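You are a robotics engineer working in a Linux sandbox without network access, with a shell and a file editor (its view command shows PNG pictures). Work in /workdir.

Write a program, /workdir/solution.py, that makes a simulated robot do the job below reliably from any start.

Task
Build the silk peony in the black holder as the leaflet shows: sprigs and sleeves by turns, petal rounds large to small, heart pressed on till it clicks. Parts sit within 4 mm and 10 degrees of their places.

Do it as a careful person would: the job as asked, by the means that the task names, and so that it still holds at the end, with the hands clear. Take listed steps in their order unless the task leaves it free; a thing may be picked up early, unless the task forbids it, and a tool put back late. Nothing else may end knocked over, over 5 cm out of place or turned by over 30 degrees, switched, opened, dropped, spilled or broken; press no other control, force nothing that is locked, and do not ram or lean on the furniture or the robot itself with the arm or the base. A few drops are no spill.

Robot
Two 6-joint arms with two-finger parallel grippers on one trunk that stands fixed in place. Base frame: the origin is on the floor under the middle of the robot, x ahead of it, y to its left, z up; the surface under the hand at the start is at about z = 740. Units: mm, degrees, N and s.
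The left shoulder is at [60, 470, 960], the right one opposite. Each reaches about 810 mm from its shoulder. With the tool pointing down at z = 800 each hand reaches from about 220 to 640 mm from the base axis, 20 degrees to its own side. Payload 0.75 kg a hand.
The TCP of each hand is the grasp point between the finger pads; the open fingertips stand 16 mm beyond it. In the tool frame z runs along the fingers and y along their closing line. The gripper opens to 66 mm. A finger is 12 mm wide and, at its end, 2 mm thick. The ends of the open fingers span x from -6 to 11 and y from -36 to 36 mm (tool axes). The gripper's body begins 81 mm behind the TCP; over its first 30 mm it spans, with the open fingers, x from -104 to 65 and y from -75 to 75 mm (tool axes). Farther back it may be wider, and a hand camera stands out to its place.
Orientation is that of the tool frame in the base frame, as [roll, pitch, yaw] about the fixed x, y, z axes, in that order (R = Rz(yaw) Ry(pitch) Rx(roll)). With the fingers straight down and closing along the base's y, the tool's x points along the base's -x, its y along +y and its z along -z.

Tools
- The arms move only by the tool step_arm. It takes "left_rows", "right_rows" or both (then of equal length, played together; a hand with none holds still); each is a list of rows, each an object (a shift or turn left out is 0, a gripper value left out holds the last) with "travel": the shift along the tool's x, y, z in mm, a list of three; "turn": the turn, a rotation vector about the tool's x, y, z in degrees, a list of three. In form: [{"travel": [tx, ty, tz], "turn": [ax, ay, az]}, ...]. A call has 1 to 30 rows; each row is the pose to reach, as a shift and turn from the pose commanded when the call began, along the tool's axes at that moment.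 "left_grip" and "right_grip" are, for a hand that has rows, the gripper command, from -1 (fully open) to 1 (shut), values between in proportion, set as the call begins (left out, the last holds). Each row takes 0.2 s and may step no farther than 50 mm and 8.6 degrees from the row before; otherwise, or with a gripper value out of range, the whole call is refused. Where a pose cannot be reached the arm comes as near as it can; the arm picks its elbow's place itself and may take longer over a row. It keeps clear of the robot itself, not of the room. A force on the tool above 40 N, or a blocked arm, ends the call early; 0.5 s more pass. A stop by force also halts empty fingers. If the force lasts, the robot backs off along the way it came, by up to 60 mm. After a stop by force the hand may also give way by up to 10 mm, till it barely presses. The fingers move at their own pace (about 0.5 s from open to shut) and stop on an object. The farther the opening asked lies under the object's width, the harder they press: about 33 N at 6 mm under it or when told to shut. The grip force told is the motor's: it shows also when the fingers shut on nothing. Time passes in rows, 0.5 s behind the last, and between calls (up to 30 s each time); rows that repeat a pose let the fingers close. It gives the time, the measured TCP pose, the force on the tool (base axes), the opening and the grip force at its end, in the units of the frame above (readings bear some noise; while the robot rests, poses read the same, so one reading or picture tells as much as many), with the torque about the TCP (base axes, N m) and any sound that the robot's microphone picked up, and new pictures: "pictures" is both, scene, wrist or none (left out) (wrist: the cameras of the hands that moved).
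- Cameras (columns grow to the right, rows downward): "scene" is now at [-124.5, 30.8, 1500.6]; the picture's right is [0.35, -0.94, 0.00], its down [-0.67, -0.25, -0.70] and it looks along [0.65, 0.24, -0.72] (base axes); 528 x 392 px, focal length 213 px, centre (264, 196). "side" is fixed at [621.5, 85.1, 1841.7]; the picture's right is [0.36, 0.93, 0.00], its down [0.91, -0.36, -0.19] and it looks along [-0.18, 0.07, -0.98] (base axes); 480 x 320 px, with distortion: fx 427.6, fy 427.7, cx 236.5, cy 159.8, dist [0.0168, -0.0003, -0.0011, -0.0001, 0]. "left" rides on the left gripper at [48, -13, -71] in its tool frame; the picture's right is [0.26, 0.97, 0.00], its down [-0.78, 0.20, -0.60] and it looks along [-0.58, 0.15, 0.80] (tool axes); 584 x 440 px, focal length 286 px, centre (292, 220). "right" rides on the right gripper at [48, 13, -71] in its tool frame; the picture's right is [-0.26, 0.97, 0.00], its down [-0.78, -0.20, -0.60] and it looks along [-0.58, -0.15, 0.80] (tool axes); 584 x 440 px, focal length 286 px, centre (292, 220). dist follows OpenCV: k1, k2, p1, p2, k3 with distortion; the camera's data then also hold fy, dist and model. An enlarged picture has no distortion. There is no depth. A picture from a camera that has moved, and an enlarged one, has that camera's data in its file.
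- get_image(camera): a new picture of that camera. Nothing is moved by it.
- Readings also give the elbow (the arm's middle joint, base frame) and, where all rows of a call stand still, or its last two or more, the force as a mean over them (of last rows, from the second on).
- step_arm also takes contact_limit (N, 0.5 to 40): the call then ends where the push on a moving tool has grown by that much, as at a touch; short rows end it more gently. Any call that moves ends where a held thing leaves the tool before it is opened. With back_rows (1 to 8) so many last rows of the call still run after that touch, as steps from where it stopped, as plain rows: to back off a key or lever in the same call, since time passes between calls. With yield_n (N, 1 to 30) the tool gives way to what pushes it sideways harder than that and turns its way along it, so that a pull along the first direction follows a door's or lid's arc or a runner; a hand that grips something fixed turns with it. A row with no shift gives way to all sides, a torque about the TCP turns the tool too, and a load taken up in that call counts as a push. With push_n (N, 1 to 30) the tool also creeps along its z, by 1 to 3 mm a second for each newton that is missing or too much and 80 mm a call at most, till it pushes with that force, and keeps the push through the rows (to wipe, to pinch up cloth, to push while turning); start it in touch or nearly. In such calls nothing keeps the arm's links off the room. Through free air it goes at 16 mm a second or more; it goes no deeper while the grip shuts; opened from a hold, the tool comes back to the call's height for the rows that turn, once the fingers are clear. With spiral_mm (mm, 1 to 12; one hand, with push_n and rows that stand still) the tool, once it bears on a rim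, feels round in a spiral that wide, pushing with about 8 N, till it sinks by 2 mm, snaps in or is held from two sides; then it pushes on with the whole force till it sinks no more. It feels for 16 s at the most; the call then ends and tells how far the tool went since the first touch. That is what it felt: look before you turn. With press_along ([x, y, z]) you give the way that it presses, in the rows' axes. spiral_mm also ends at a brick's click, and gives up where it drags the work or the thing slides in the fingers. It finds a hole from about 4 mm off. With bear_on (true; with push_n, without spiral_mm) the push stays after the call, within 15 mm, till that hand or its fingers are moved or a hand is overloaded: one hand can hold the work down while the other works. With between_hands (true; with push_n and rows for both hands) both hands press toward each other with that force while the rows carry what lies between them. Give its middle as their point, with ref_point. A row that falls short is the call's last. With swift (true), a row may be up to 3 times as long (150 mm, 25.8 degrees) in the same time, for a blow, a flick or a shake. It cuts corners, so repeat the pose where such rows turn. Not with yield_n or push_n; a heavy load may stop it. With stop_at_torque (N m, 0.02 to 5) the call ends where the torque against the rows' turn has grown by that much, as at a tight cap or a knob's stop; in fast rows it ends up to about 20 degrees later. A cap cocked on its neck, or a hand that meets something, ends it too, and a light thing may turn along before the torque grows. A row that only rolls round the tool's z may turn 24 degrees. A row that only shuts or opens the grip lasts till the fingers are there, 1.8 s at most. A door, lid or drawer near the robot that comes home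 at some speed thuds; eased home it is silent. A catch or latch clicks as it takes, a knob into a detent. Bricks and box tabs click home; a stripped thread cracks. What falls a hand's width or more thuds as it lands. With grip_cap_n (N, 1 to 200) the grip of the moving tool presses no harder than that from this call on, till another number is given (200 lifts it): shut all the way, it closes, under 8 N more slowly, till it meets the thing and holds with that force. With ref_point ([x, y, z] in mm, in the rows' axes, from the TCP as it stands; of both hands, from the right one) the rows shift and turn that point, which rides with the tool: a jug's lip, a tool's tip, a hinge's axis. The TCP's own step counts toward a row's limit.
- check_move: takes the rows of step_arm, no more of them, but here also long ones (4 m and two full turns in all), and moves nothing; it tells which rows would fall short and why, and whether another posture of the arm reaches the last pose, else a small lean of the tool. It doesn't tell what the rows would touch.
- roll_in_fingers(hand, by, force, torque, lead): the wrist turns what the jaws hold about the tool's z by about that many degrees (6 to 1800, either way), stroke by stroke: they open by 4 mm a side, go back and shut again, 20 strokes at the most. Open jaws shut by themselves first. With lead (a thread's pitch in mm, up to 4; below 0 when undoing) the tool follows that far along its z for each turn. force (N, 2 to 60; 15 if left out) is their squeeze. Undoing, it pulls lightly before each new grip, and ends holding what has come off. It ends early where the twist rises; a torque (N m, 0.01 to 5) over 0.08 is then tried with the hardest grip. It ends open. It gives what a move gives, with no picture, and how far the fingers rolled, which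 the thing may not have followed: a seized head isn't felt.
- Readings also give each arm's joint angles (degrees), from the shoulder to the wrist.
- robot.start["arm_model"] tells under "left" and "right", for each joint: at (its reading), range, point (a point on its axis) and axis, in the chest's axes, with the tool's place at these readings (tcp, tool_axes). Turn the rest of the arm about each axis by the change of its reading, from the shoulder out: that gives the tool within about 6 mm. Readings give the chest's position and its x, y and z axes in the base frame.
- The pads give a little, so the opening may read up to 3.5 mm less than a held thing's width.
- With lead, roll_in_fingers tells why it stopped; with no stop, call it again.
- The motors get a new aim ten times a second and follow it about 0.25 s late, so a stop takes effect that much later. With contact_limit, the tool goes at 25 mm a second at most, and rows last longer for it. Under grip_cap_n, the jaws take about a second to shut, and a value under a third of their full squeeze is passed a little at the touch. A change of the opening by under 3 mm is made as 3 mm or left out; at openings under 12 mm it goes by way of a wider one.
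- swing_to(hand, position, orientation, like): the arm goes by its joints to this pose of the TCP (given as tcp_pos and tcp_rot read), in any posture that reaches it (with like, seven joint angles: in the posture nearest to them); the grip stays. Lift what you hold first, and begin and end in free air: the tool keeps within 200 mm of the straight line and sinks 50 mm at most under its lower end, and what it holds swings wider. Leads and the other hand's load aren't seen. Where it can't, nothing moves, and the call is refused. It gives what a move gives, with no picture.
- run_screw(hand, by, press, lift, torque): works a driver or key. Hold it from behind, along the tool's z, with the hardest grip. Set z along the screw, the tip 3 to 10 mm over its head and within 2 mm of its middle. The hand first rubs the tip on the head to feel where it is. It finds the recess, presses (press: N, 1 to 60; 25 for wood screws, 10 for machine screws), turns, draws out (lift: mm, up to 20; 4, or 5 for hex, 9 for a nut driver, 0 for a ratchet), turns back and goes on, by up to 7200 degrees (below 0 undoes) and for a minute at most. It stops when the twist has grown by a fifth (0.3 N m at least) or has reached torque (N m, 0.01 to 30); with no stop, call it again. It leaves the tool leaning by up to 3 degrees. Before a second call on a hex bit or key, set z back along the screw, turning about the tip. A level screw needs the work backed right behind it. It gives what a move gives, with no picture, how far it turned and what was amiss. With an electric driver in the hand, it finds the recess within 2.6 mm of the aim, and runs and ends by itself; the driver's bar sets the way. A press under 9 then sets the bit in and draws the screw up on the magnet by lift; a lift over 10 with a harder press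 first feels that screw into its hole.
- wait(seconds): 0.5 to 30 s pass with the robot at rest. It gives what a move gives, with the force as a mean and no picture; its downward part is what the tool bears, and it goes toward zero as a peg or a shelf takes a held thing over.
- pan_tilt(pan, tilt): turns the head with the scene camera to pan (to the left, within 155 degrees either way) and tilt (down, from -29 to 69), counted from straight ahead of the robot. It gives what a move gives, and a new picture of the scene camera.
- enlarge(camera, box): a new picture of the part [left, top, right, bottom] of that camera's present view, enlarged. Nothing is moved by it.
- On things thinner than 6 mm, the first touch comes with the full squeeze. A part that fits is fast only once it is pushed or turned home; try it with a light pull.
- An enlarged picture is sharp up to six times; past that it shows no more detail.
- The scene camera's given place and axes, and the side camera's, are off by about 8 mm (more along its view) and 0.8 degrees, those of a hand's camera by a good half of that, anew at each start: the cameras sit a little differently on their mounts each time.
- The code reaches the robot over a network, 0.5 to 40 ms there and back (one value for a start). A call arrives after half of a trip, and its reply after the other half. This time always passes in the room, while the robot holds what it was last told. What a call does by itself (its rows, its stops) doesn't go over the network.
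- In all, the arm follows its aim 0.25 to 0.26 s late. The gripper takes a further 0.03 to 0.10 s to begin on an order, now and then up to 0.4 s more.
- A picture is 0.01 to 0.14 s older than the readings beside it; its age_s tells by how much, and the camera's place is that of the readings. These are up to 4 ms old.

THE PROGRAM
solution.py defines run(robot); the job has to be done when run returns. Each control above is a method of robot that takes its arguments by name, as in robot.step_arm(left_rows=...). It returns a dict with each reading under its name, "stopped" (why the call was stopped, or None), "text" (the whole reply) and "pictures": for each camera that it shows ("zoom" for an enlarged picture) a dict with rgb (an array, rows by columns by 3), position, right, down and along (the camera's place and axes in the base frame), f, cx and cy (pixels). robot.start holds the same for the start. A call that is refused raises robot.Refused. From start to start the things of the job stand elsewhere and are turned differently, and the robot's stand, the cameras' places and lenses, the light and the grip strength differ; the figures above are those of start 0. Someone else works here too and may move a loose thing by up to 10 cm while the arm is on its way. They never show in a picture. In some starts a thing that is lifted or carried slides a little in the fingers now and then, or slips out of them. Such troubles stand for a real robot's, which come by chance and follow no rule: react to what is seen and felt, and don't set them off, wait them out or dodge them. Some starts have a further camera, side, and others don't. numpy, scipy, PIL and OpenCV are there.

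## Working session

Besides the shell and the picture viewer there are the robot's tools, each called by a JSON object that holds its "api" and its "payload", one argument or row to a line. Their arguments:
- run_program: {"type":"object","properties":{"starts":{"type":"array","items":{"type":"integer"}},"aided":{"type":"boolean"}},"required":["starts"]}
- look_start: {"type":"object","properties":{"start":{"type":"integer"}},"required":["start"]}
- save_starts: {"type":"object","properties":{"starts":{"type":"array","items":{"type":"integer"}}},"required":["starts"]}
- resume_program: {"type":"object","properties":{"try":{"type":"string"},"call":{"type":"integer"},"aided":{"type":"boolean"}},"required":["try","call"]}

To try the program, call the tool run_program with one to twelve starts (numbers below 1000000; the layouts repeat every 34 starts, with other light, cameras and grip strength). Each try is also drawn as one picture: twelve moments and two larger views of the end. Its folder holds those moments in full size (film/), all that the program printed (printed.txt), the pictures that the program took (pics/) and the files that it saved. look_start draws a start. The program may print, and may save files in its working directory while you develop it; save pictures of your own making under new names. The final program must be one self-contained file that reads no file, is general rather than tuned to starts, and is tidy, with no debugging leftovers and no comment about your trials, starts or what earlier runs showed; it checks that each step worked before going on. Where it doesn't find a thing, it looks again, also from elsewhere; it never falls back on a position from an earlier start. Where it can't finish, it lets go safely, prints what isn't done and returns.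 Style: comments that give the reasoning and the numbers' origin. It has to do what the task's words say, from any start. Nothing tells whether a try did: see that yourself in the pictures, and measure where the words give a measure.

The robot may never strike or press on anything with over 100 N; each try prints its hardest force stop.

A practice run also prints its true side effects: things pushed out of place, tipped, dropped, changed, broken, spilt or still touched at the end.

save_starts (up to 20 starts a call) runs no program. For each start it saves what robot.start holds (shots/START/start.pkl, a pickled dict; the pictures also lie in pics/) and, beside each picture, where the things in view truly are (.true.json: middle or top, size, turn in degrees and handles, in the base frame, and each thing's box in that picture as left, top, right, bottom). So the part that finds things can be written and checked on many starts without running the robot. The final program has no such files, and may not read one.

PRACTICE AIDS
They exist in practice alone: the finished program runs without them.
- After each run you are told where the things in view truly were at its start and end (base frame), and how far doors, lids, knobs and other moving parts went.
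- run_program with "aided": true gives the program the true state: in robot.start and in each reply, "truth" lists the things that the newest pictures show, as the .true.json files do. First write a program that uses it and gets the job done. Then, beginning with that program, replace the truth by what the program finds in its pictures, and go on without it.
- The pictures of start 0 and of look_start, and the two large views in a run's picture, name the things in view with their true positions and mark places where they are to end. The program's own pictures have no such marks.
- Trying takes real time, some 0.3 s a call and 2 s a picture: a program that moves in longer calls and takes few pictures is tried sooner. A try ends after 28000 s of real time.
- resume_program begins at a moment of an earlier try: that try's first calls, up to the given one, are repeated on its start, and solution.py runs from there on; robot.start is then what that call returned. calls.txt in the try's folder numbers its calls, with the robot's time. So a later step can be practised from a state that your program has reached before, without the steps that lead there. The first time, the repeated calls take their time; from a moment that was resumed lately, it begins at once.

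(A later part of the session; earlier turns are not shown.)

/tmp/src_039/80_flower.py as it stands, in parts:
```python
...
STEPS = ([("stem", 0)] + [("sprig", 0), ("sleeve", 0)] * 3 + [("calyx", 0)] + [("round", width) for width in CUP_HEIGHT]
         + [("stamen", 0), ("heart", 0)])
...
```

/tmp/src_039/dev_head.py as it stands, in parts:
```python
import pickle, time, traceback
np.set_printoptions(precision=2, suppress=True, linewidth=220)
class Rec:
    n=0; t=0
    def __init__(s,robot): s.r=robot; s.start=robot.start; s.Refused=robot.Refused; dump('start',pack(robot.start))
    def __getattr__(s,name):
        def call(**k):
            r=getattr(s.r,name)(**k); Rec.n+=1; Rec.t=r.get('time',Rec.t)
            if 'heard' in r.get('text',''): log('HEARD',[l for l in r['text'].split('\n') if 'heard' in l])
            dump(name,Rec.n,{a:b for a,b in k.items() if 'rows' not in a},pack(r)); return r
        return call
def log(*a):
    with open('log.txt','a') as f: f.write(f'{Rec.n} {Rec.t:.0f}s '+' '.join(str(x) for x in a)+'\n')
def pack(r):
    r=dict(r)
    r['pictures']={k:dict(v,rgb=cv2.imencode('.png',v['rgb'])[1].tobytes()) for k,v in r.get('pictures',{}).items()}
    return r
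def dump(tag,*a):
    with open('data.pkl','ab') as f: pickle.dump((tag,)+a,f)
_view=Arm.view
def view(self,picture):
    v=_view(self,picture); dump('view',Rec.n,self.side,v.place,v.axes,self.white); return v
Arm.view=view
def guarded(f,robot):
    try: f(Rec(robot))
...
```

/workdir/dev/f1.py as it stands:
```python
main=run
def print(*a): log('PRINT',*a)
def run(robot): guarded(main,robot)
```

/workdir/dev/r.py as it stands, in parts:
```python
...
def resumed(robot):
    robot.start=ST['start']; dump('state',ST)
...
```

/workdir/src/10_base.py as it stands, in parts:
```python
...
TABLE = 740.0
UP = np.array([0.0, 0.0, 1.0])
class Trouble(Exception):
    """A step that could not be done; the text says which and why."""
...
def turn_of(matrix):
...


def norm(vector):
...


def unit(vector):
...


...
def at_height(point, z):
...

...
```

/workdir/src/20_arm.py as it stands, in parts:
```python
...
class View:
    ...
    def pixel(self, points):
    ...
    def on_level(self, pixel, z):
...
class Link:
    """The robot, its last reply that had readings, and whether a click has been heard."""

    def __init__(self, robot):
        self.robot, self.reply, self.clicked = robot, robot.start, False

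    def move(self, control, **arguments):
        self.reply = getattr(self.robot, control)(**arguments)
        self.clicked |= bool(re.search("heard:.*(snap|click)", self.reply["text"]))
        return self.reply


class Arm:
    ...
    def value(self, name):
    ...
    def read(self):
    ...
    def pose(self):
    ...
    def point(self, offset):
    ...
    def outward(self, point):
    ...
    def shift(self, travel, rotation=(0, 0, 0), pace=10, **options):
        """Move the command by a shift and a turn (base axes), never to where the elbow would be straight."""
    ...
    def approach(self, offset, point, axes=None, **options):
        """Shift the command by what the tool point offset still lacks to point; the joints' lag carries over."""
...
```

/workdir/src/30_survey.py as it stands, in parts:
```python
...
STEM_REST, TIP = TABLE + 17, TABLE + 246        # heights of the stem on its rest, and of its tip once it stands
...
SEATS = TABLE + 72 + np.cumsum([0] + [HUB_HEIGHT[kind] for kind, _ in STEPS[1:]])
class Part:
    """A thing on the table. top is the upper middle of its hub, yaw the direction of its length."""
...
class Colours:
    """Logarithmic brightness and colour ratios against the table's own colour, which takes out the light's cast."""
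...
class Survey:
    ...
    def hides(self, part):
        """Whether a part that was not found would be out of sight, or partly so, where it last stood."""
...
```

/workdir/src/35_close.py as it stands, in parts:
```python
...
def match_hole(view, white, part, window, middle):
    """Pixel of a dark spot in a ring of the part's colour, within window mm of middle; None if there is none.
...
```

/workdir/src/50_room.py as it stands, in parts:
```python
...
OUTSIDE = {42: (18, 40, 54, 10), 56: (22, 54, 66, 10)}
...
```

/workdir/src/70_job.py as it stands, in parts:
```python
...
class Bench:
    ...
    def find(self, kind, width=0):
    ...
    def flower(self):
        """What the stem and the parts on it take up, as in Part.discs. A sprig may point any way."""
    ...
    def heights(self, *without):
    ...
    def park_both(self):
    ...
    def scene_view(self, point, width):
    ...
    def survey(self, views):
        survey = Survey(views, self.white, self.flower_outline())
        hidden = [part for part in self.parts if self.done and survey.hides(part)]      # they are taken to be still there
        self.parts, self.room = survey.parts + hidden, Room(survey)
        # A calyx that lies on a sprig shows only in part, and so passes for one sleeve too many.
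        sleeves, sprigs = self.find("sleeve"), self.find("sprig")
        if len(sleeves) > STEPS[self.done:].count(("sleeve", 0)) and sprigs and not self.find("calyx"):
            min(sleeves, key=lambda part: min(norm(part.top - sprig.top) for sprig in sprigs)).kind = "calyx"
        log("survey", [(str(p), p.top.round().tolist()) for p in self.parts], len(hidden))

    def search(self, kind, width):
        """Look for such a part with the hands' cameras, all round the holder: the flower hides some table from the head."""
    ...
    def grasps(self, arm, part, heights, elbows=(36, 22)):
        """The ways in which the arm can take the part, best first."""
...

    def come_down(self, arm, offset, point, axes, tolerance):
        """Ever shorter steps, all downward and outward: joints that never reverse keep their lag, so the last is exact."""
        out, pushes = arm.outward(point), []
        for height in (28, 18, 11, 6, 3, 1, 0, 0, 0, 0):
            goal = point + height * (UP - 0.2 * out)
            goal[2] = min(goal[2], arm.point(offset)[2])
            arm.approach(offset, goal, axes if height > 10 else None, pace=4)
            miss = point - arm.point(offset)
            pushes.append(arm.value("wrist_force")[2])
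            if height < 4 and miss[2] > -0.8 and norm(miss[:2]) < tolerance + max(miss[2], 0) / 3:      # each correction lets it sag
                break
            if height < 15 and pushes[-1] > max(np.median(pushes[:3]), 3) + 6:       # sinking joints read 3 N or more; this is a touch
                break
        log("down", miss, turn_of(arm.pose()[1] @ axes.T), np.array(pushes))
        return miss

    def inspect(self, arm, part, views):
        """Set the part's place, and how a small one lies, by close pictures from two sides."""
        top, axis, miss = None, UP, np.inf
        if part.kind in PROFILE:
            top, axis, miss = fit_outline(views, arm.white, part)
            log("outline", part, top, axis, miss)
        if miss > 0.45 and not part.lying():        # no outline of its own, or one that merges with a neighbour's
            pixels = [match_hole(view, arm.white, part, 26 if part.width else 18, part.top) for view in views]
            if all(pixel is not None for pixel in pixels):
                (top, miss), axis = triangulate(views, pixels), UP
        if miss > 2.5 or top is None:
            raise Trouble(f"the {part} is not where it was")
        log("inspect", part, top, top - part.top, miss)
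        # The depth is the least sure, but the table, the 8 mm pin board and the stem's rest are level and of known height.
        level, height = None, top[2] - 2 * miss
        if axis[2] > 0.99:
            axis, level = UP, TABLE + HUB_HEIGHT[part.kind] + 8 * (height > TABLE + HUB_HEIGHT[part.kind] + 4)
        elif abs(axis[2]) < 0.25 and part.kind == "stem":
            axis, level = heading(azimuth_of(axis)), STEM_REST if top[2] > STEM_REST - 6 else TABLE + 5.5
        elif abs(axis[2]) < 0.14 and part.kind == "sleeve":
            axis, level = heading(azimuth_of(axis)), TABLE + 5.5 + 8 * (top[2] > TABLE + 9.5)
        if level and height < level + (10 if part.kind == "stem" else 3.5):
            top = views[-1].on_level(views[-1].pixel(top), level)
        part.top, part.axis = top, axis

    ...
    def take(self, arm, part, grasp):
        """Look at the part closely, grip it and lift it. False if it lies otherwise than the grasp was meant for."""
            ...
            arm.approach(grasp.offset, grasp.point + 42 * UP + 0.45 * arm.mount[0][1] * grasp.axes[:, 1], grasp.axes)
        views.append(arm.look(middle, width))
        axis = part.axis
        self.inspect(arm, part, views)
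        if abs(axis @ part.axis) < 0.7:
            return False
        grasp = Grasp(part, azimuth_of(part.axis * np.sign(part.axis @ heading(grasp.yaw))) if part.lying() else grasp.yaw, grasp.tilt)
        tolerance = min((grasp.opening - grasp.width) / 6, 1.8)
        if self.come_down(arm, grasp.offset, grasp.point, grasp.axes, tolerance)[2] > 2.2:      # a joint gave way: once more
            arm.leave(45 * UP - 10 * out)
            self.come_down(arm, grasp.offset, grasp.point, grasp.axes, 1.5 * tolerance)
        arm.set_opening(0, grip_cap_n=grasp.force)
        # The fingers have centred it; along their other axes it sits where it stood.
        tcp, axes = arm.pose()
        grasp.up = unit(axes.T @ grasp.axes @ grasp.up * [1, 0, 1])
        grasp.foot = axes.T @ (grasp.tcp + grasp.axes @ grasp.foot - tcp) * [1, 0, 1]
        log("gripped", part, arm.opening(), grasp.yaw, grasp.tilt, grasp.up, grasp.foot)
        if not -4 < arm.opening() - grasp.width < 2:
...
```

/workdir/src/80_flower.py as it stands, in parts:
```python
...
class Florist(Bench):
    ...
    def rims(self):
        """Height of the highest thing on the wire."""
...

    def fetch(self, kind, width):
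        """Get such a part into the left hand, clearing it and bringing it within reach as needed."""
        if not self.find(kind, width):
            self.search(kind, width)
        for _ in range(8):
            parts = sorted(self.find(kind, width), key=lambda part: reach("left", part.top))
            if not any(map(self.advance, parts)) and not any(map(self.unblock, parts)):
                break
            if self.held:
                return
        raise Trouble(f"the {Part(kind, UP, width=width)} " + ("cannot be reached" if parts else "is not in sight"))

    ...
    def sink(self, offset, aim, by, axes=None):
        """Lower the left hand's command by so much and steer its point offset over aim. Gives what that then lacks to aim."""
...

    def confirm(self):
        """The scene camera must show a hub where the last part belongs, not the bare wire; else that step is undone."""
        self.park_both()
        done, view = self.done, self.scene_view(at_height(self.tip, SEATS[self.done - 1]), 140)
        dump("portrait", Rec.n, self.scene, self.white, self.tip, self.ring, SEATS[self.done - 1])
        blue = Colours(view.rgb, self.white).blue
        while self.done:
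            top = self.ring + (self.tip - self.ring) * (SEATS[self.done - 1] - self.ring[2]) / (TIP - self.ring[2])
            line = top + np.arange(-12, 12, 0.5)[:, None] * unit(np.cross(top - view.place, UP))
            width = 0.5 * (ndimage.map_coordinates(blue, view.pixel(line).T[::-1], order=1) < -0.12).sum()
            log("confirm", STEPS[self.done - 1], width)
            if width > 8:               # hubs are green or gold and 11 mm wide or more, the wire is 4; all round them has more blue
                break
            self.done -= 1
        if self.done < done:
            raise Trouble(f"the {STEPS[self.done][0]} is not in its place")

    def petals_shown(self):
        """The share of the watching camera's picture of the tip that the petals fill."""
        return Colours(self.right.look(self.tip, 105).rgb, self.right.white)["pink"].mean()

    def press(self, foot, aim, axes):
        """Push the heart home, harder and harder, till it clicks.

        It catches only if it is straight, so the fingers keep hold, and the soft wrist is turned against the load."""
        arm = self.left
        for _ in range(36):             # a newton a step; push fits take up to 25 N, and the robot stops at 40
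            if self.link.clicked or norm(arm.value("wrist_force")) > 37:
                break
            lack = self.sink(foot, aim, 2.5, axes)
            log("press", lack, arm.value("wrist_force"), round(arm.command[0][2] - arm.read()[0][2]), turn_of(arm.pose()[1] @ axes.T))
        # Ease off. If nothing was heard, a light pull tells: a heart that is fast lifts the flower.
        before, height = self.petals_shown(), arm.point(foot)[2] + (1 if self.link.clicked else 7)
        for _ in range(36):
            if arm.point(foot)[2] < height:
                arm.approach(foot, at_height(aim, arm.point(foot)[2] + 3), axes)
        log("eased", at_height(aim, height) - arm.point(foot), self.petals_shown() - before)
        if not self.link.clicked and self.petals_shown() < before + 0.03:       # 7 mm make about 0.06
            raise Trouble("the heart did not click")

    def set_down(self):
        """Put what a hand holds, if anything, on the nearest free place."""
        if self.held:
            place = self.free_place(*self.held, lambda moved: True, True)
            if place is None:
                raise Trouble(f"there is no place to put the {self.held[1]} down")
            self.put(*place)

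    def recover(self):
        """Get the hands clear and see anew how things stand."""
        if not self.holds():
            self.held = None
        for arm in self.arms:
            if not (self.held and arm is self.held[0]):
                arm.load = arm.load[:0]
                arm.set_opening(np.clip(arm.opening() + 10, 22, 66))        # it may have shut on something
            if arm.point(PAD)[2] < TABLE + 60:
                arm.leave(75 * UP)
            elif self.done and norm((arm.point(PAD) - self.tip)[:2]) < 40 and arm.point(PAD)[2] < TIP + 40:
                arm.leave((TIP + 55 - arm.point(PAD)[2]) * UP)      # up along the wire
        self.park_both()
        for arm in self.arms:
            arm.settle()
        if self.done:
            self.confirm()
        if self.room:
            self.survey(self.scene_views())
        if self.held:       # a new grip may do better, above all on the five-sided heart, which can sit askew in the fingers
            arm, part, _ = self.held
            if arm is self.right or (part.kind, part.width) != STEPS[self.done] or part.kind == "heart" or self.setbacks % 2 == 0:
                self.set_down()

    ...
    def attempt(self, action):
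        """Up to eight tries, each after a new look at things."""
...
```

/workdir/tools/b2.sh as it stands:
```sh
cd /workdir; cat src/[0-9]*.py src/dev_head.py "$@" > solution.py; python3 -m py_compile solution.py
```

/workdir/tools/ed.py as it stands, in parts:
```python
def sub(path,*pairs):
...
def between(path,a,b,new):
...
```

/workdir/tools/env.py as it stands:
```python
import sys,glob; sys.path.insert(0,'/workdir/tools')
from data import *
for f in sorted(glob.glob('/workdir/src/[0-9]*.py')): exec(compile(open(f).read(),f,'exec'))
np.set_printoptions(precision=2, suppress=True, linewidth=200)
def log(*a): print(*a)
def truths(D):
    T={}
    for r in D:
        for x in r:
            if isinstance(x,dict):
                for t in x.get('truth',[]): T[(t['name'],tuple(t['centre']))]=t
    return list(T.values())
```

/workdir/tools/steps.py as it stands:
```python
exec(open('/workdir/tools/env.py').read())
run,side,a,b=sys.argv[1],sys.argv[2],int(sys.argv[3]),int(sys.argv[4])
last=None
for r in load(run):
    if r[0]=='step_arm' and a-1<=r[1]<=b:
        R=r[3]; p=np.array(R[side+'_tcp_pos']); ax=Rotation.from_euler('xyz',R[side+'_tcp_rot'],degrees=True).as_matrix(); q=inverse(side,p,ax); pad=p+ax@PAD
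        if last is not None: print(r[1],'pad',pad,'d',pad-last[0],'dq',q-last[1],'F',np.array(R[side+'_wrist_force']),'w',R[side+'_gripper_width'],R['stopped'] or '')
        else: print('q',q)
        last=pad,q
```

View /workdir/view/a.png

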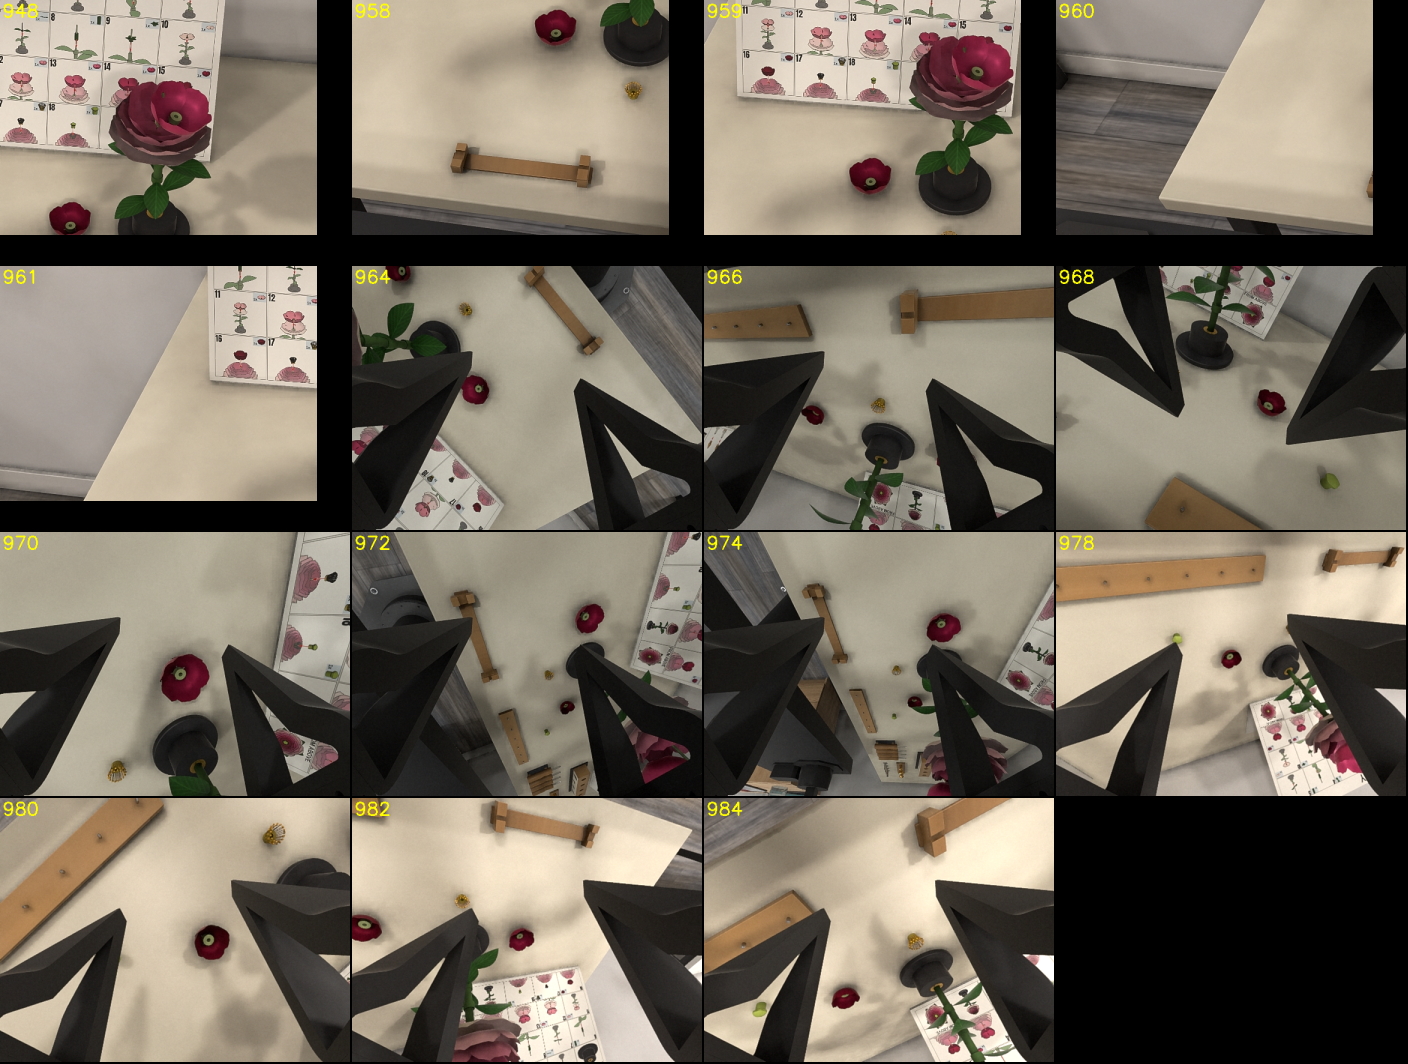

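```bash
cd /workdir; python3 tools/steps.py 056_start183 right 873 883 | cut -c1-150; python3 tools/steps.py 056_start155 left 813 823| cut -c1-150; python3 tools/steps.py 056_start157 left 849 859| cut -c1-150; python3 tools/steps.py 056_start170 left 94 104| cut -c1-150; grep calibrated runs/056_start183/log.txt; cat src/40_calibrate.py
```

```text
q [37.68 48.22 72.48  2.61 30.82  0.65]
874 pad [550.04 -86.84 760.1 ] d [  1.66  -0.64 -11.  ] dq [-0.06  1.35 -0.27 -0.37 -1.18  0.15] F [-10.5  -7.9   4.6] w 22.0 
875 pad [552.98 -84.61 755.12] d [ 2.94  2.23 -4.99] dq [ 0.    1.16 -1.19 -0.01 -0.18 -0.  ] F [-11.7  -8.3   4.1] w 22.0 
876 pad [553.85 -83.96 752.04] d [ 0.87  0.64 -3.08] dq [ 0.    0.43 -0.07  0.01 -0.65 -0.03] F [-5.1 -3.   5. ] w 22.0 
877 pad [553.85 -84.26 745.94] d [ 0.  -0.3 -6.1] dq [-0.03  0.68 -0.02  0.07 -0.65 -0.1 ] F [-8.2 -5.9  7. ] w 21.9 
878 pad [554.15 -84.06 745.44] d [ 0.3  0.2 -0.5] dq [-0.    0.12 -0.15  0.    0.02 -0.  ] F [-5.7 -6.1  6. ] w 21.9 
879 pad [554.6  -83.95 744.65] d [ 0.45  0.11 -0.79] dq [ 0.01  0.09  0.06 -0.11 -0.35  0.  ] F [-9.7 -7.2  8. ] w 21.7 
880 pad [555.53 -83.05 744.16] d [ 0.93  0.9  -0.49] dq [ 0.06  0.25 -0.37 -0.28  0.01  0.47] F [-9.6 -9.8  6.6] w 21.7 
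881 pad [555.86 -82.59 744.08] d [ 0.33  0.45 -0.08] dq [-0.02  0.03  0.04  0.23 -0.27 -0.23] F [3.7 0.4 5. ] w 21.9 
882 pad [556.47 -82.23 743.91] d [ 0.61  0.37 -0.16] dq [ 0.02 -0.04  0.34 -0.13 -0.79  0.19] F [9.9 7.  8.2] w 21.6 
883 pad [555.61 -81.83 743.72] d [-0.86  0.39 -0.19] dq [ 0.13 -0.09  0.28 -0.37 -0.29  0.44] F [6.2 3.8 5.3] w 0.0 
q [18.76 40.17 85.37  3.75 35.27  0.2 ]
814 pad [579.56 283.36 763.86] d [ 0.54 -1.6  -8.  ] dq [-0.02  1.12 -0.35  0.79 -0.66 -0.69] F [-8.7  2.1  3. ] w 20.7 
815 pad [581.51 286.01 755.66] d [ 1.95  2.65 -8.2 ] dq [-0.25  1.07 -0.18 -0.22 -0.98  0.09] F [-12.9   2.9   4.2] w 20.7 
816 pad [582.01 285.81 751.06] d [ 0.5 -0.2 -4.6] dq [ 0.    0.63 -0.18  0.05 -0.45 -0.06] F [-11.6   3.9   4.2] w 20.7 
817 pad [583.41 285.51 747.56] d [ 1.4 -0.3 -3.5] dq [-0.01  0.64 -0.46 -0.04 -0.18  0.11] F [-11.5   4.    4.3] w 20.7 
818 pad [583.51 285.31 746.36] d [ 0.1 -0.2 -1.2] dq [ 0.02  0.17 -0.06  0.   -0.11  0.01] F [-11.6   5.3   4.4] w 20.7 
819 pad [584.23 285.   746.16] d [ 0.73 -0.31 -0.2 ] dq [ 0.01  0.1  -0.14 -0.01 -0.07  0.01] F [-11.8   4.5   5.4] w 20.7 
820 pad [585.39 284.89 746.27] d [ 1.15 -0.11  0.11] dq [-0.03  0.08 -0.13  0.01 -0.14 -0.04] F [-9.6  3.8  4.9] w 20.7 
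821 pad [586.99 284.56 746.58] d [ 1.61 -0.33  0.31] dq [-0.01  0.05 -0.07  0.01 -0.38 -0.05] F [ 3.6 -2.   3.3] w 20.7 
822 pad [587.03 284.63 745.99] d [ 0.03  0.07 -0.58] dq [ 0.02 -0.13  0.56 -0.02 -0.93  0.08] F [13.  -4.7  5.7] w 20.7 
823 pad [586.83 284.43 746.29] d [-0.2 -0.2  0.3] dq [ 0.03 -0.06  0.04 -0.02  0.01  0.05] F [ 2.2 -0.4  4.4] w 11.9 
q [ 13.06  42.53  80.76   6.52  39.66 -20.05]
850 pad [597.7  334.08 756.28] d [ -2.56   4.39 -13.32] dq [-0.37  1.55 -0.34 -0.09  0.13  0.29] F [-11.9   1.9   3.6] w 20.8 
851 pad [603.22 333.49 753.09] d [ 5.52 -0.6  -3.19] dq [ 0.01  0.89 -0.9  -0.18 -0.78  0.05] F [-12.5   2.9   3.5] w 20.8 
852 pad [604.84 331.91 748.89] d [ 1.61 -1.58 -4.2 ] dq [ 0.18  0.79 -0.62 -0.21 -0.21  0.32] F [-14.3   3.7   3.7] w 20.8 
853 pad [605.54 330.51 745.89] d [ 0.7 -1.4 -3. ] dq [ 0.14  0.51 -0.35 -0.04 -0.17  0.15] F [-13.    3.5   4.1] w 20.8 
854 pad [606.06 330.5  744.09] d [ 0.52 -0.01 -1.8 ] dq [-0.03  0.25 -0.07  0.14 -0.26 -0.25] F [-10.8   3.1   4.3] w 20.8 
855 pad [606.2  330.41 743.69] d [ 0.14 -0.09 -0.4 ] dq [ 0.04  0.01  0.1  -0.1  -0.24  0.11] F [-10.9   1.8   4.9] w 20.8 
856 pad [607.38 329.89 743.7 ] d [ 1.18 -0.52  0.01] dq [ 0.04  0.06 -0.05 -0.01 -0.33  0.04] F [-3.2  0.9  4.2] w 20.8 
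857 pad [608.34 329.99 743.7 ] d [0.96 0.1  0.  ] dq [-0.02  0.05 -0.04 -0.04 -0.22  0.02] F [ 1.7 -0.1  4.2] w 20.8 
858 pad [608.37 329.94 743.21] d [ 0.03 -0.04 -0.49] dq [-0.02 -0.17  0.59  0.24 -0.92 -0.32] F [11.9 -3.6  7. ] w 20.8 
859 pad [608.29 329.71 743.52] d [-0.09 -0.23  0.3 ] dq [-0.01 -0.07  0.1   0.17 -0.1  -0.06] F [ 9.5 -1.2  5.4] w 12.4 
q [ 40.64  59.28  50.87   7.44  42.33 -22.62]
95 pad [556.3   19.91 755.4 ] d [  1.72  -2.18 -11.38] dq [-0.02  1.76 -1.16  0.41 -0.83 -0.35] F [-13.1  11.9   4.5] w 21.6 
96 pad [558.07  18.94 749.81] d [ 1.77 -0.97 -5.59] dq [-0.12  1.09 -1.02  0.42 -0.15 -0.15] F [-15.   12.3   4. ] w 21.6 
97 pad [559.39  19.08 748.74] d [ 1.32  0.15 -1.07] dq [-0.05  0.01  0.34 -0.02 -0.82 -0.13] F [ 3.2 -3.5  3. ] w 21.6 
98 pad [558.74  20.12 740.83] d [-0.65  1.03 -7.92] dq [-0.05  0.73  0.06  0.19 -0.55 -0.28] F [-9.3  7.2  4.5] w 21.3 
99 pad [559.04  20.02 740.63] d [ 0.3 -0.1 -0.2] dq [-0.01  0.11 -0.18 -0.    0.07 -0.  ] F [-13.5  10.6   7.1] w 21.3 
100 pad [560.3   18.56 740.45] d [ 1.26 -1.45 -0.18] dq [ 0.03  0.33 -0.53 -0.01 -0.12  0.08] F [-14.1  11.2   7.2] w 21.3 
101 pad [561.1   17.6  740.38] d [ 0.8  -0.96 -0.07] dq [ 0.05  0.03  0.12 -0.05 -0.59  0.1 ] F [ 6.5 -3.8  5.7] w 21.3 
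102 pad [561.37  17.09 740.22] d [ 0.27 -0.51 -0.16] dq [-0.02 -0.18  0.58  0.33 -0.87 -0.18] F [ 12.5 -10.2   8.6] w 21.0 
103 pad [560.96  17.22 740.35] d [-0.41  0.13  0.13] dq [ 0.05 -0.44  1.03  0.03 -1.02  0.16] F [ 16.1 -12.7   5.4] w 21.0 
104 pad [560.42  17.53 740.04] d [-0.54  0.3  -0.31] dq [-0.03 -0.03  0.09  0.2   0.1  -0.29] F [ 8.7 -6.2  6.3] w 12.3 
69 102s calibrated 0.09038871329806675 [44, 68, 26] [-0.32  0.69 -0.68  0.45 -0.59  1.58 -1.31 -1.06 -0.37 -0.04 -0.3   0.02  3.99 -0.31 -6.09 -0.36 -0.31  0.09  0.72 -0.2  -0.17 -2.01 -1.36 -1.13  0.5  -0.56 -0.21 -0.31  0.24  0.04  1.28 -0.5  -3.09  0.08 -0.22  0.08
# --------------------------------------------------------------- calibration

FINGER_CORNERS = np.array([[8.7, -32.8, 15.2], [8.7, 32.8, 15.2]])     # the open pads' corners nearest the camera


def find_fingers(arm, views):
    """The fingers are what is dark in all pictures. Gives their mask and the pixels of their tips' corners."""
    bright = np.sort([view.rgb[..., 1] for view in views], 0)[-2].astype(np.float32)
    limit = 0.25 * np.median(bright[:100]) + 0.75 * np.percentile(bright, 12)
    labels = ndimage.label(bright < 1.3 * limit)[0]
    nominal = View(arm.robot.start["pictures"][arm.side], *arm.mount)
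    covered, corners = np.zeros(bright.shape, bool), []
    for corner in FINGER_CORNERS:
        cells = np.argwhere(np.isin(labels, labels[-60:, :120] if corner[1] < 0 else labels[-60:, -120:]) & (labels > 0))
        covered[tuple(cells.T)] = True
        way = unit(nominal.pixel(corner + [1, -np.sign(corner[1]), 1]) - nominal.pixel(corner))
        cells = cells[norm(cells[:, ::-1] - nominal.pixel(corner)) < 70]
        rough = cells[(cells[:, ::-1] @ way).argmax(), ::-1]
        # Eight times enlarged, the outline at half brightness gives the corner to a fraction of a pixel.
        patch = cv2.resize(cv2.getRectSubPix(bright, (13, 13), rough.astype(float).tolist()), None, fx=8, fy=8, interpolation=cv2.INTER_CUBIC)
        inside = (np.argwhere(patch < np.percentile(patch, (8, 70)).mean())[:, ::-1] - 51.5) / 8
        corners.append(rough + inside[inside @ way > (inside @ way).max() - 0.3].mean(0) + 0.6 * way)
    return grown(covered, 3), np.array(corners)


def adjust(arms, scene, parts, sightings):
    """Bundle adjustment of both arms' errors, the scene camera's and the hubs' places to all sightings of the hubs."""
    # How far off each may be: joint offsets, foot and hand camera of each arm, scene camera, hubs.
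    spread = np.r_[np.tile(np.repeat([3, 3, 5, 0.7, 6, 0.6], 3), 2), np.repeat([8, 0.8], 3),
                   np.ravel([[30, 30, 0.1 if part.kind in ("round", "holder") else 6] for part in parts])]
    guess = np.r_[np.zeros(42), np.ravel([part.top for part in parts])]
    columns = [[np.array(column) for column in zip(*seen)] for seen in sightings]

    def misses(values):
        tops, out = values[42:].reshape(-1, 3), []
        for number, (arm, (which, pixels, focal, joints)) in enumerate(zip(arms + [None], columns)):
            if arm:
                errors = values[18 * number:18 * number + 18]
                place, axes = arm.camera(joints, errors)
                hand = View(arm.robot.start["pictures"][arm.side], *arm.camera_on_hand(errors))
                out.append((hand.pixel(FINGER_CORNERS) - arm.corners).ravel() * 2)
            else:
                place, axes = scene[0] + values[36:39], (turn(values[39:42]) @ scene[1])[None]
            local = ((tops[which] - place)[:, None] @ axes)[:, 0]
            out.append((focal[:, None] * local[:, :2] / local[:, 2:] - pixels).ravel() * 2)     # good to half a pixel
        return np.concatenate(out)

    def fit(start, damped):         # a sighting may be false, so large misses count for less
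        return least_squares(lambda values: np.r_[(values - guess) / spread, damped(misses(values))], start, x_scale=spread, ftol=1e-4).x

    values = fit(fit(np.r_[arms[0].errors, arms[1].errors, guess[36:]], lambda miss: miss / (1 + miss ** 2) ** 0.25), np.arcsinh)
    return values, np.median(abs(misses(values))) / 2


def study_poses(arm, marks, count):
    """Joint angles, as unlike each other as can be, that point the camera at the marks from well above the things."""
    found, sight = [], arm.mount[1] @ unit([0, -0.25, 1])
    for mark, swing, tilt, cant, distance in itertools.product(marks, (-70, -35, 0, 35, 70), (-20, -5, 10), (-18, 0, 18), (210, 330)):
        axes = lean(azimuth_of(mark - SHOULDER[arm.side]) + swing, tilt) @ turn([cant, 0, 0])
        tcp = mark - axes @ (sight * distance + arm.mount[0])
        joints, hull = arm.solve(tcp, axes), tcp + np.r_[BODY, [PAD]] @ axes.T
        if (joints is not None and 30 < joints[2] < 140 and abs(joints[3]) < 70 and joints[4] > 25 and (axes @ sight)[2] < -0.8
                and hull[:, 0].max() < 570 and hull[:, 2].min() > TABLE + 85 and tcp[0] > 260):
            found.append(joints)
    found = np.array(found)
    scaled, chosen = found / found.std(0), [0]
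    while len(chosen) < count:
        chosen.append(norm(scaled[:, None] - scaled[chosen]).min(1).argmax())
    rest, tour = list(found[chosen]), [arm.joints()]
    while rest:
        tour.append(rest.pop(norm(np.array(rest) - tour[-1]).argmin()))
    return tour[1:]


def table_colour(views):
    """Most of the middle of the table is bare."""
    drawn = [Chart((340, -250), (640, 450), TABLE, 8).draw([view]) for view in views]
    return np.median(np.concatenate([rgb[seen] for rgb, seen in drawn]), 0)
```

```bash
cd /workdir; cp -r src /tmp/src_056; cat > /tmp/e3.py <<'E'
exec(open('/workdir/tools/ed.py').read())
sub('20_arm.py',
'''    """The robot, its last reply that had readings, and whether a click has been heard."""
''','''    """The robot, its last reply that had readings, and whether a click has been heard with no pop after it."""
''',
'''        self.clicked |= bool(re.search("heard:.*(snap|click)", self.reply["text"]))
''','''        if sound := re.search("heard:.*(snap|click|pop)", self.reply["text"]):
            self.clicked = sound[1] != "pop"
''')
between('70_job.py','    def come_down(','    def inspect(','''    def come_down(self, arm, offset, point, axes, tolerance):
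        """Ever shorter steps, all downward and outward: joints that never reverse keep their lag, so the last is exact."""
        out, pushes = arm.outward(point), []

        def beyond():       # a short step back would turn only the light wrist, and so swing the fingers farther out
            return max((arm.point(offset) - point) @ out, -0.2 * height)

        for height in (28, 18, 11, 6, 3, 1, 0, 0, 0, 0):
            goal = point + height * UP + (beyond() if height < 10 else -0.2 * height) * out
            goal[2] = min(goal[2], arm.point(offset)[2])
            arm.approach(offset, goal, axes if height > 10 else None, pace=4)
            miss = point - arm.point(offset)
            pushes.append(arm.value("wrist_force")[2])
            lack = norm((miss - min(miss @ out, 0) * out)[:2])
            if height < 4 and miss[2] > -0.8 and lack < tolerance + max(miss[2], 0) / 3:      # each correction lets it sag
                break
            if height < 15 and pushes[-1] > max(np.median(pushes[:3]), 3) + 6:       # sinking joints read 3 N or more; this is a touch
                break
        log("down", miss, turn_of(arm.pose()[1] @ axes.T), np.array(pushes), "out", round(miss @ out, 2))
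        return miss

''')
sub('70_job.py','''        out, pushes = arm.outward(point), []

        def beyond():       # a short step back would turn only the light wrist, and so swing the fingers farther out
            return max((arm.point(offset) - point) @ out, -0.2 * height)

        for height in (28, 18, 11, 6, 3, 1, 0, 0, 0, 0):
            goal = point + height * UP + (beyond() if height < 10 else -0.2 * height) * out
            goal[2] = min(goal[2], arm.point(offset)[2])
            arm.approach(offset, goal, axes if height > 10 else None, pace=4)
            miss = point - arm.point(offset)
''','''        out, pushes, miss = arm.outward(point), [], point - arm.point(offset)
        for height in (28, 18, 11, 6, 3, 1, 0, 0, 0, 0):
            # A short step back would turn only the light wrist, and so swing the fingers farther out.
            back = 0.2 * height if height > 10 else min(0.2 * height, miss @ out)
            arm.approach(offset, point + min(height, -miss[2]) * UP - back * out, axes if height > 10 else None, pace=4)
            miss = point - arm.point(offset)
''',
'''        if self.come_down(arm, grasp.offset, grasp.point, grasp.axes, tolerance)[2] > 2.2:      # a joint gave way: once more
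''','''        miss = self.come_down(arm, grasp.offset, grasp.point, grasp.axes, tolerance)
        if max(miss[2], -miss @ out) > 2.2:         # a joint gave way: once more
''',
'''        hidden = [part for part in self.parts if self.done and survey.hides(part)]      # they are taken to be still there
''','''        # What stood on the table where the flower now hides it is taken to be still there.
        hidden = [part for part in self.parts if self.done and part.top[2] < TABLE + 100 and survey.hides(part)]
''')
between('80_flower.py','    def confirm(','    def petals_shown(','''    def seated(self, count):
        """Whether the scene camera shows a hub, not the bare wire, where the last of so many parts belongs."""
        top = self.ring + (self.tip - self.ring) * (SEATS[count - 1] - self.ring[2]) / (TIP - self.ring[2])
        view = self.scene_view(top, 140)
        line = top + np.arange(-12, 12, 0.5)[:, None] * unit(np.cross(top - view.place, UP))
        # Hubs are green or gold and 11 mm wide or more, the wire is 4; all round them has more blue.
        width = 0.5 * (ndimage.map_coordinates(Colours(view.rgb, self.white).blue, view.pixel(line).T[::-1], order=1) < -0.12).sum()
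        log("confirm", STEPS[count - 1], width)
        return width > 8

    def confirm(self):
        """The last part must be seen in its place; else that step counts as undone."""
        self.park_both()
        if not self.seated(self.done):
            self.done -= 1
            raise Trouble(f"the {STEPS[self.done][0]} is not in its place")

''')
between('80_flower.py','        arm = self.left\n        for _ in range(36):             # a newton','    def set_down(','''        arm, (tcp, turned) = self.left, self.left.command
        for _ in range(36):             # a newton a step; push fits take up to 25 N, and the robot stops at 40
            if self.link.clicked or norm(arm.value("wrist_force")) > 37:
                break
            lack = self.sink(foot, aim, 2.5, axes)
            log("press", lack, arm.value("wrist_force"), round(arm.command[0][2] - arm.read()[0][2]), turn_of(arm.pose()[1] @ axes.T))
        # Steering could now pry it off. On the straight way back to the unloaded command, friction keeps the hand still.
        arm.shift(tcp + 4 * UP - arm.command[0], turn_of(turned @ arm.command[1].T), pace=4)
        log("eased", aim - arm.point(foot), arm.value("wrist_force"), turn_of(arm.pose()[1] @ axes.T))
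        if not self.link.clicked:       # a light pull tells: a heart that is fast lifts the flower
            before, height = self.petals_shown(), arm.point(foot)[2] + 7
            for _ in range(15):
                if arm.point(foot)[2] < height:
                    arm.approach(foot, at_height(aim, arm.point(foot)[2] + 3), axes)
            log("pulled", at_height(aim, height) - arm.point(foot), self.petals_shown() - before)
            if self.petals_shown() < before + 0.03:         # 7 mm make about 0.06
                raise Trouble("the heart did not click")

''')
sub('80_flower.py',
'''        if self.done:
            self.confirm()
''','''        if self.done == 1 or self.done and self.seated(self.done - 1):      # else a fallen part hides the hubs
            self.confirm()
''',
'''        if not self.find(kind, width):
            self.search(kind, width)
''','''        if not self.find(kind, width) and not self.lift_off(width):
            self.search(kind, width)
''',
'''    def fetch(self, kind, width):
''','''    def lift_off(self, width):
        """Put such a round back on the table if it has slipped into the flower's cup. False if it cannot be had there."""
        if not width or width in OUTSIDE:
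            return False
        part = Part("round", at_height(self.tip, self.rims()), width=width)
        view = self.scene_view(part.top, 180)
        if (pixel := match_hole(view, self.white, part, 55, part.top)) is None:
            return False
        part.top = view.on_level(pixel, part.top[2])
        log("fallen", part.top, part.top - self.tip)
        for arm in self.arms:           # the fingers go into the cup, so only the wire is in their way
            if grasp := next(self.grasps(arm, part, self.room.heights(self.flower()[:1])), None):
                self.parts.append(part)
                self.take(arm, part, grasp)
                self.set_down()
                return True
        return False

    def fetch(self, kind, width):
''')
E
python3 /tmp/e3.py; sh tools/b2.sh dev/f1.py; cat tools/resume.py; cat dev/r1.py; grep -n "^94[0-9]" runs/056_start183/calls.txt | cut -c1-120
```

```text
# resume.py RUN DONE: writes dev/r.py, which takes up that run after DONE steps; prints the call
exec(open('/workdir/tools/env.py').read())
import base64,pickle,re,zlib
run,done=sys.argv[1],int(sys.argv[2]); D=load(run); L=open(f'/workdir/runs/{run}/log.txt').read()
S=[r for r in D if r[0]=='state']
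if S: st=S[0][1]
else:
    m=re.search(r'calibrated \S+ \[.*?\] \[(.*?)\]',L,re.S); vals=np.array(m[1].split(),float)
    st=dict(errors=vals[:36].reshape(2,18),white={r[2]:r[5] for r in D if r[0]=='view'},start=D[0][1])
P=[r for r in D if r[0]=='portrait']
if done: 
    p=[r for r in P if abs(r[6]-SEATS[done-1])<.1][0]; call=p[1]
else: p=P[0]; call=int(re.search(r'(\d+) \d+s calibrated',L)[1])
start={k:v for k,v in st['start'].items() if k!='truth'}; start['pictures']={k:dict(v,rgb=np.zeros_like(v['rgb'])) for k,v in start['pictures'].items()}
st=dict(st,start=start,scene=p[2],swhite=p[3],tip=p[4],ring=p[5],done=done)
open('/workdir/dev/r.py','w').write('import base64,zlib\nST=pickle.loads(zlib.decompress(base64.b64decode(%r)))\n'%base64.b64encode(zlib.compress(pickle.dumps(st)))+'''
def resumed(robot):
    robot.start=ST['start']; dump('state',ST)
    B=Florist(robot); B.link.move('wait',seconds=0.5)
    B.scene,B.white,B.tip,B.ring,B.done=ST['scene'],ST['swhite'],ST['tip'],ST['ring'],ST['done']
    for arm,e in zip(B.arms,ST['errors']): arm.errors=e; arm.white=ST['white'][arm.side]; arm.settle()
    B.survey(B.scene_views())
    return B
''')
print(run,'call',call)
def main(robot):
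    B=resumed(robot)
    while B.done<len(STEPS): B.attempt(B.step)
    log('DONE')
def run(robot): guarded(main,robot)
940:940 1314.6 s step_arm
941:941 1316.4 s step_arm
942:942 1322.0 s step_arm
943:943 1323.4 s step_arm
944:944 1324.3 s step_arm
945:945 1328.5 s step_arm
946:946 1329.3 s swing_to
947:947 1330.0 s swing_to
948:948 1330.1 s enlarge
949:949 1331.9 s step_arm
```

```bash
cd /workdir; python3 tools/resume.py 056_start183 12; cat > dev/r2.py <<'E'
def main(robot):
    B=resumed(robot); B.recover()
    while B.done<len(STEPS): B.attempt(B.step)
    log('DONE')
def run(robot): guarded(main,robot)
E
sh tools/b2.sh dev/r.py dev/r2.py
```

```text
056_start183 call 835
```

{"api": "resume_program", "payload": {
  "try": "056_start183",
  "call": 947
}}

```text
start 183: the program ran to its end; ended at 1991 s after 521 calls; force stops 0; side effects: none; picture: runs/057_start183/film.png
truly, at the start (base frame, mm): stem holder middle [521.0, 54.0, 760.0], turned -72.0 degrees; flower stem middle [301.0, 142.0, 757.0], turned -179.0 degrees; leaf sprig middle [395.0, -296.0, 746.0], turned -87.0 degrees; stem sleeve middle [407.0, -17.0, 751.0], turned 144.0 degrees; leaf sprig middle [462.0, -260.0, 746.0], turned -88.0 degrees; stem sleeve middle [372.0, -146.0, 751.0], turned -105.0 degrees; leaf sprig middle [618.0, -207.0, 746.0], turned -90.0 degrees; stem sleeve middle [292.0, -355.0, 751.0], turned -43.0 degrees; calyx middle [300.0, -15.0, 746.0], turned 94.0 degrees; petal round middle [560.0, 412.0, 747.0], turned 165.0 degrees; petal round middle [431.0, 226.0, 751.0], turned -74.0 degrees; petal round middle [389.0, 410.0, 754.0], turned 98.0 degrees; petal round middle [578.0, 219.0, 754.0], turned 68.0 degrees; petal round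 middle [558.0, -64.0, 753.0], turned -2.0 degrees; petal round middle [387.0, -82.0, 752.0], turned 39.0 degrees; petal round middle [470.0, -83.0, 750.0], turned 65.0 degrees
truly, at the end (base frame, mm): stem holder middle [521.0, 54.0, 760.0], turned -72.0 degrees; flower stem middle [521.0, 54.0, 868.0], turned -81.0 degrees; leaf sprig middle [521.0, 54.0, 849.0], turned -176.0 degrees; stem sleeve middle [521.0, 54.0, 832.0], turned 157.0 degrees; leaf sprig middle [521.0, 53.0, 818.0], turned -44.0 degrees; stem sleeve middle [521.0, 53.0, 863.0], turned -84.0 degrees; leaf sprig middle [521.0, 54.0, 879.0], turned -107.0 degrees; stem sleeve middle [521.0, 53.0, 893.0], turned -14.0 degrees; calyx middle [521.0, 53.0, 910.0], turned 136.0 degrees; petal round middle [521.0, 54.0, 923.0], turned 145.0 degrees; petal round middle [521.0, 54.0, 935.0], turned -60.0 degrees; petal round middle [522.0, 54.0, 945.0], turned 96.0 degrees; petal round middle [522.0, 54.0, 953.0], turned 46.0 degrees; petal round middle [521.0, 54.0, 959.0], turned 11.0 degrees; petal round middle [521.0, 53.0, 965.0], turned 71.0 degrees; petal round middle [521.0, 53.0, 971.0], turned 150.0 degrees
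```

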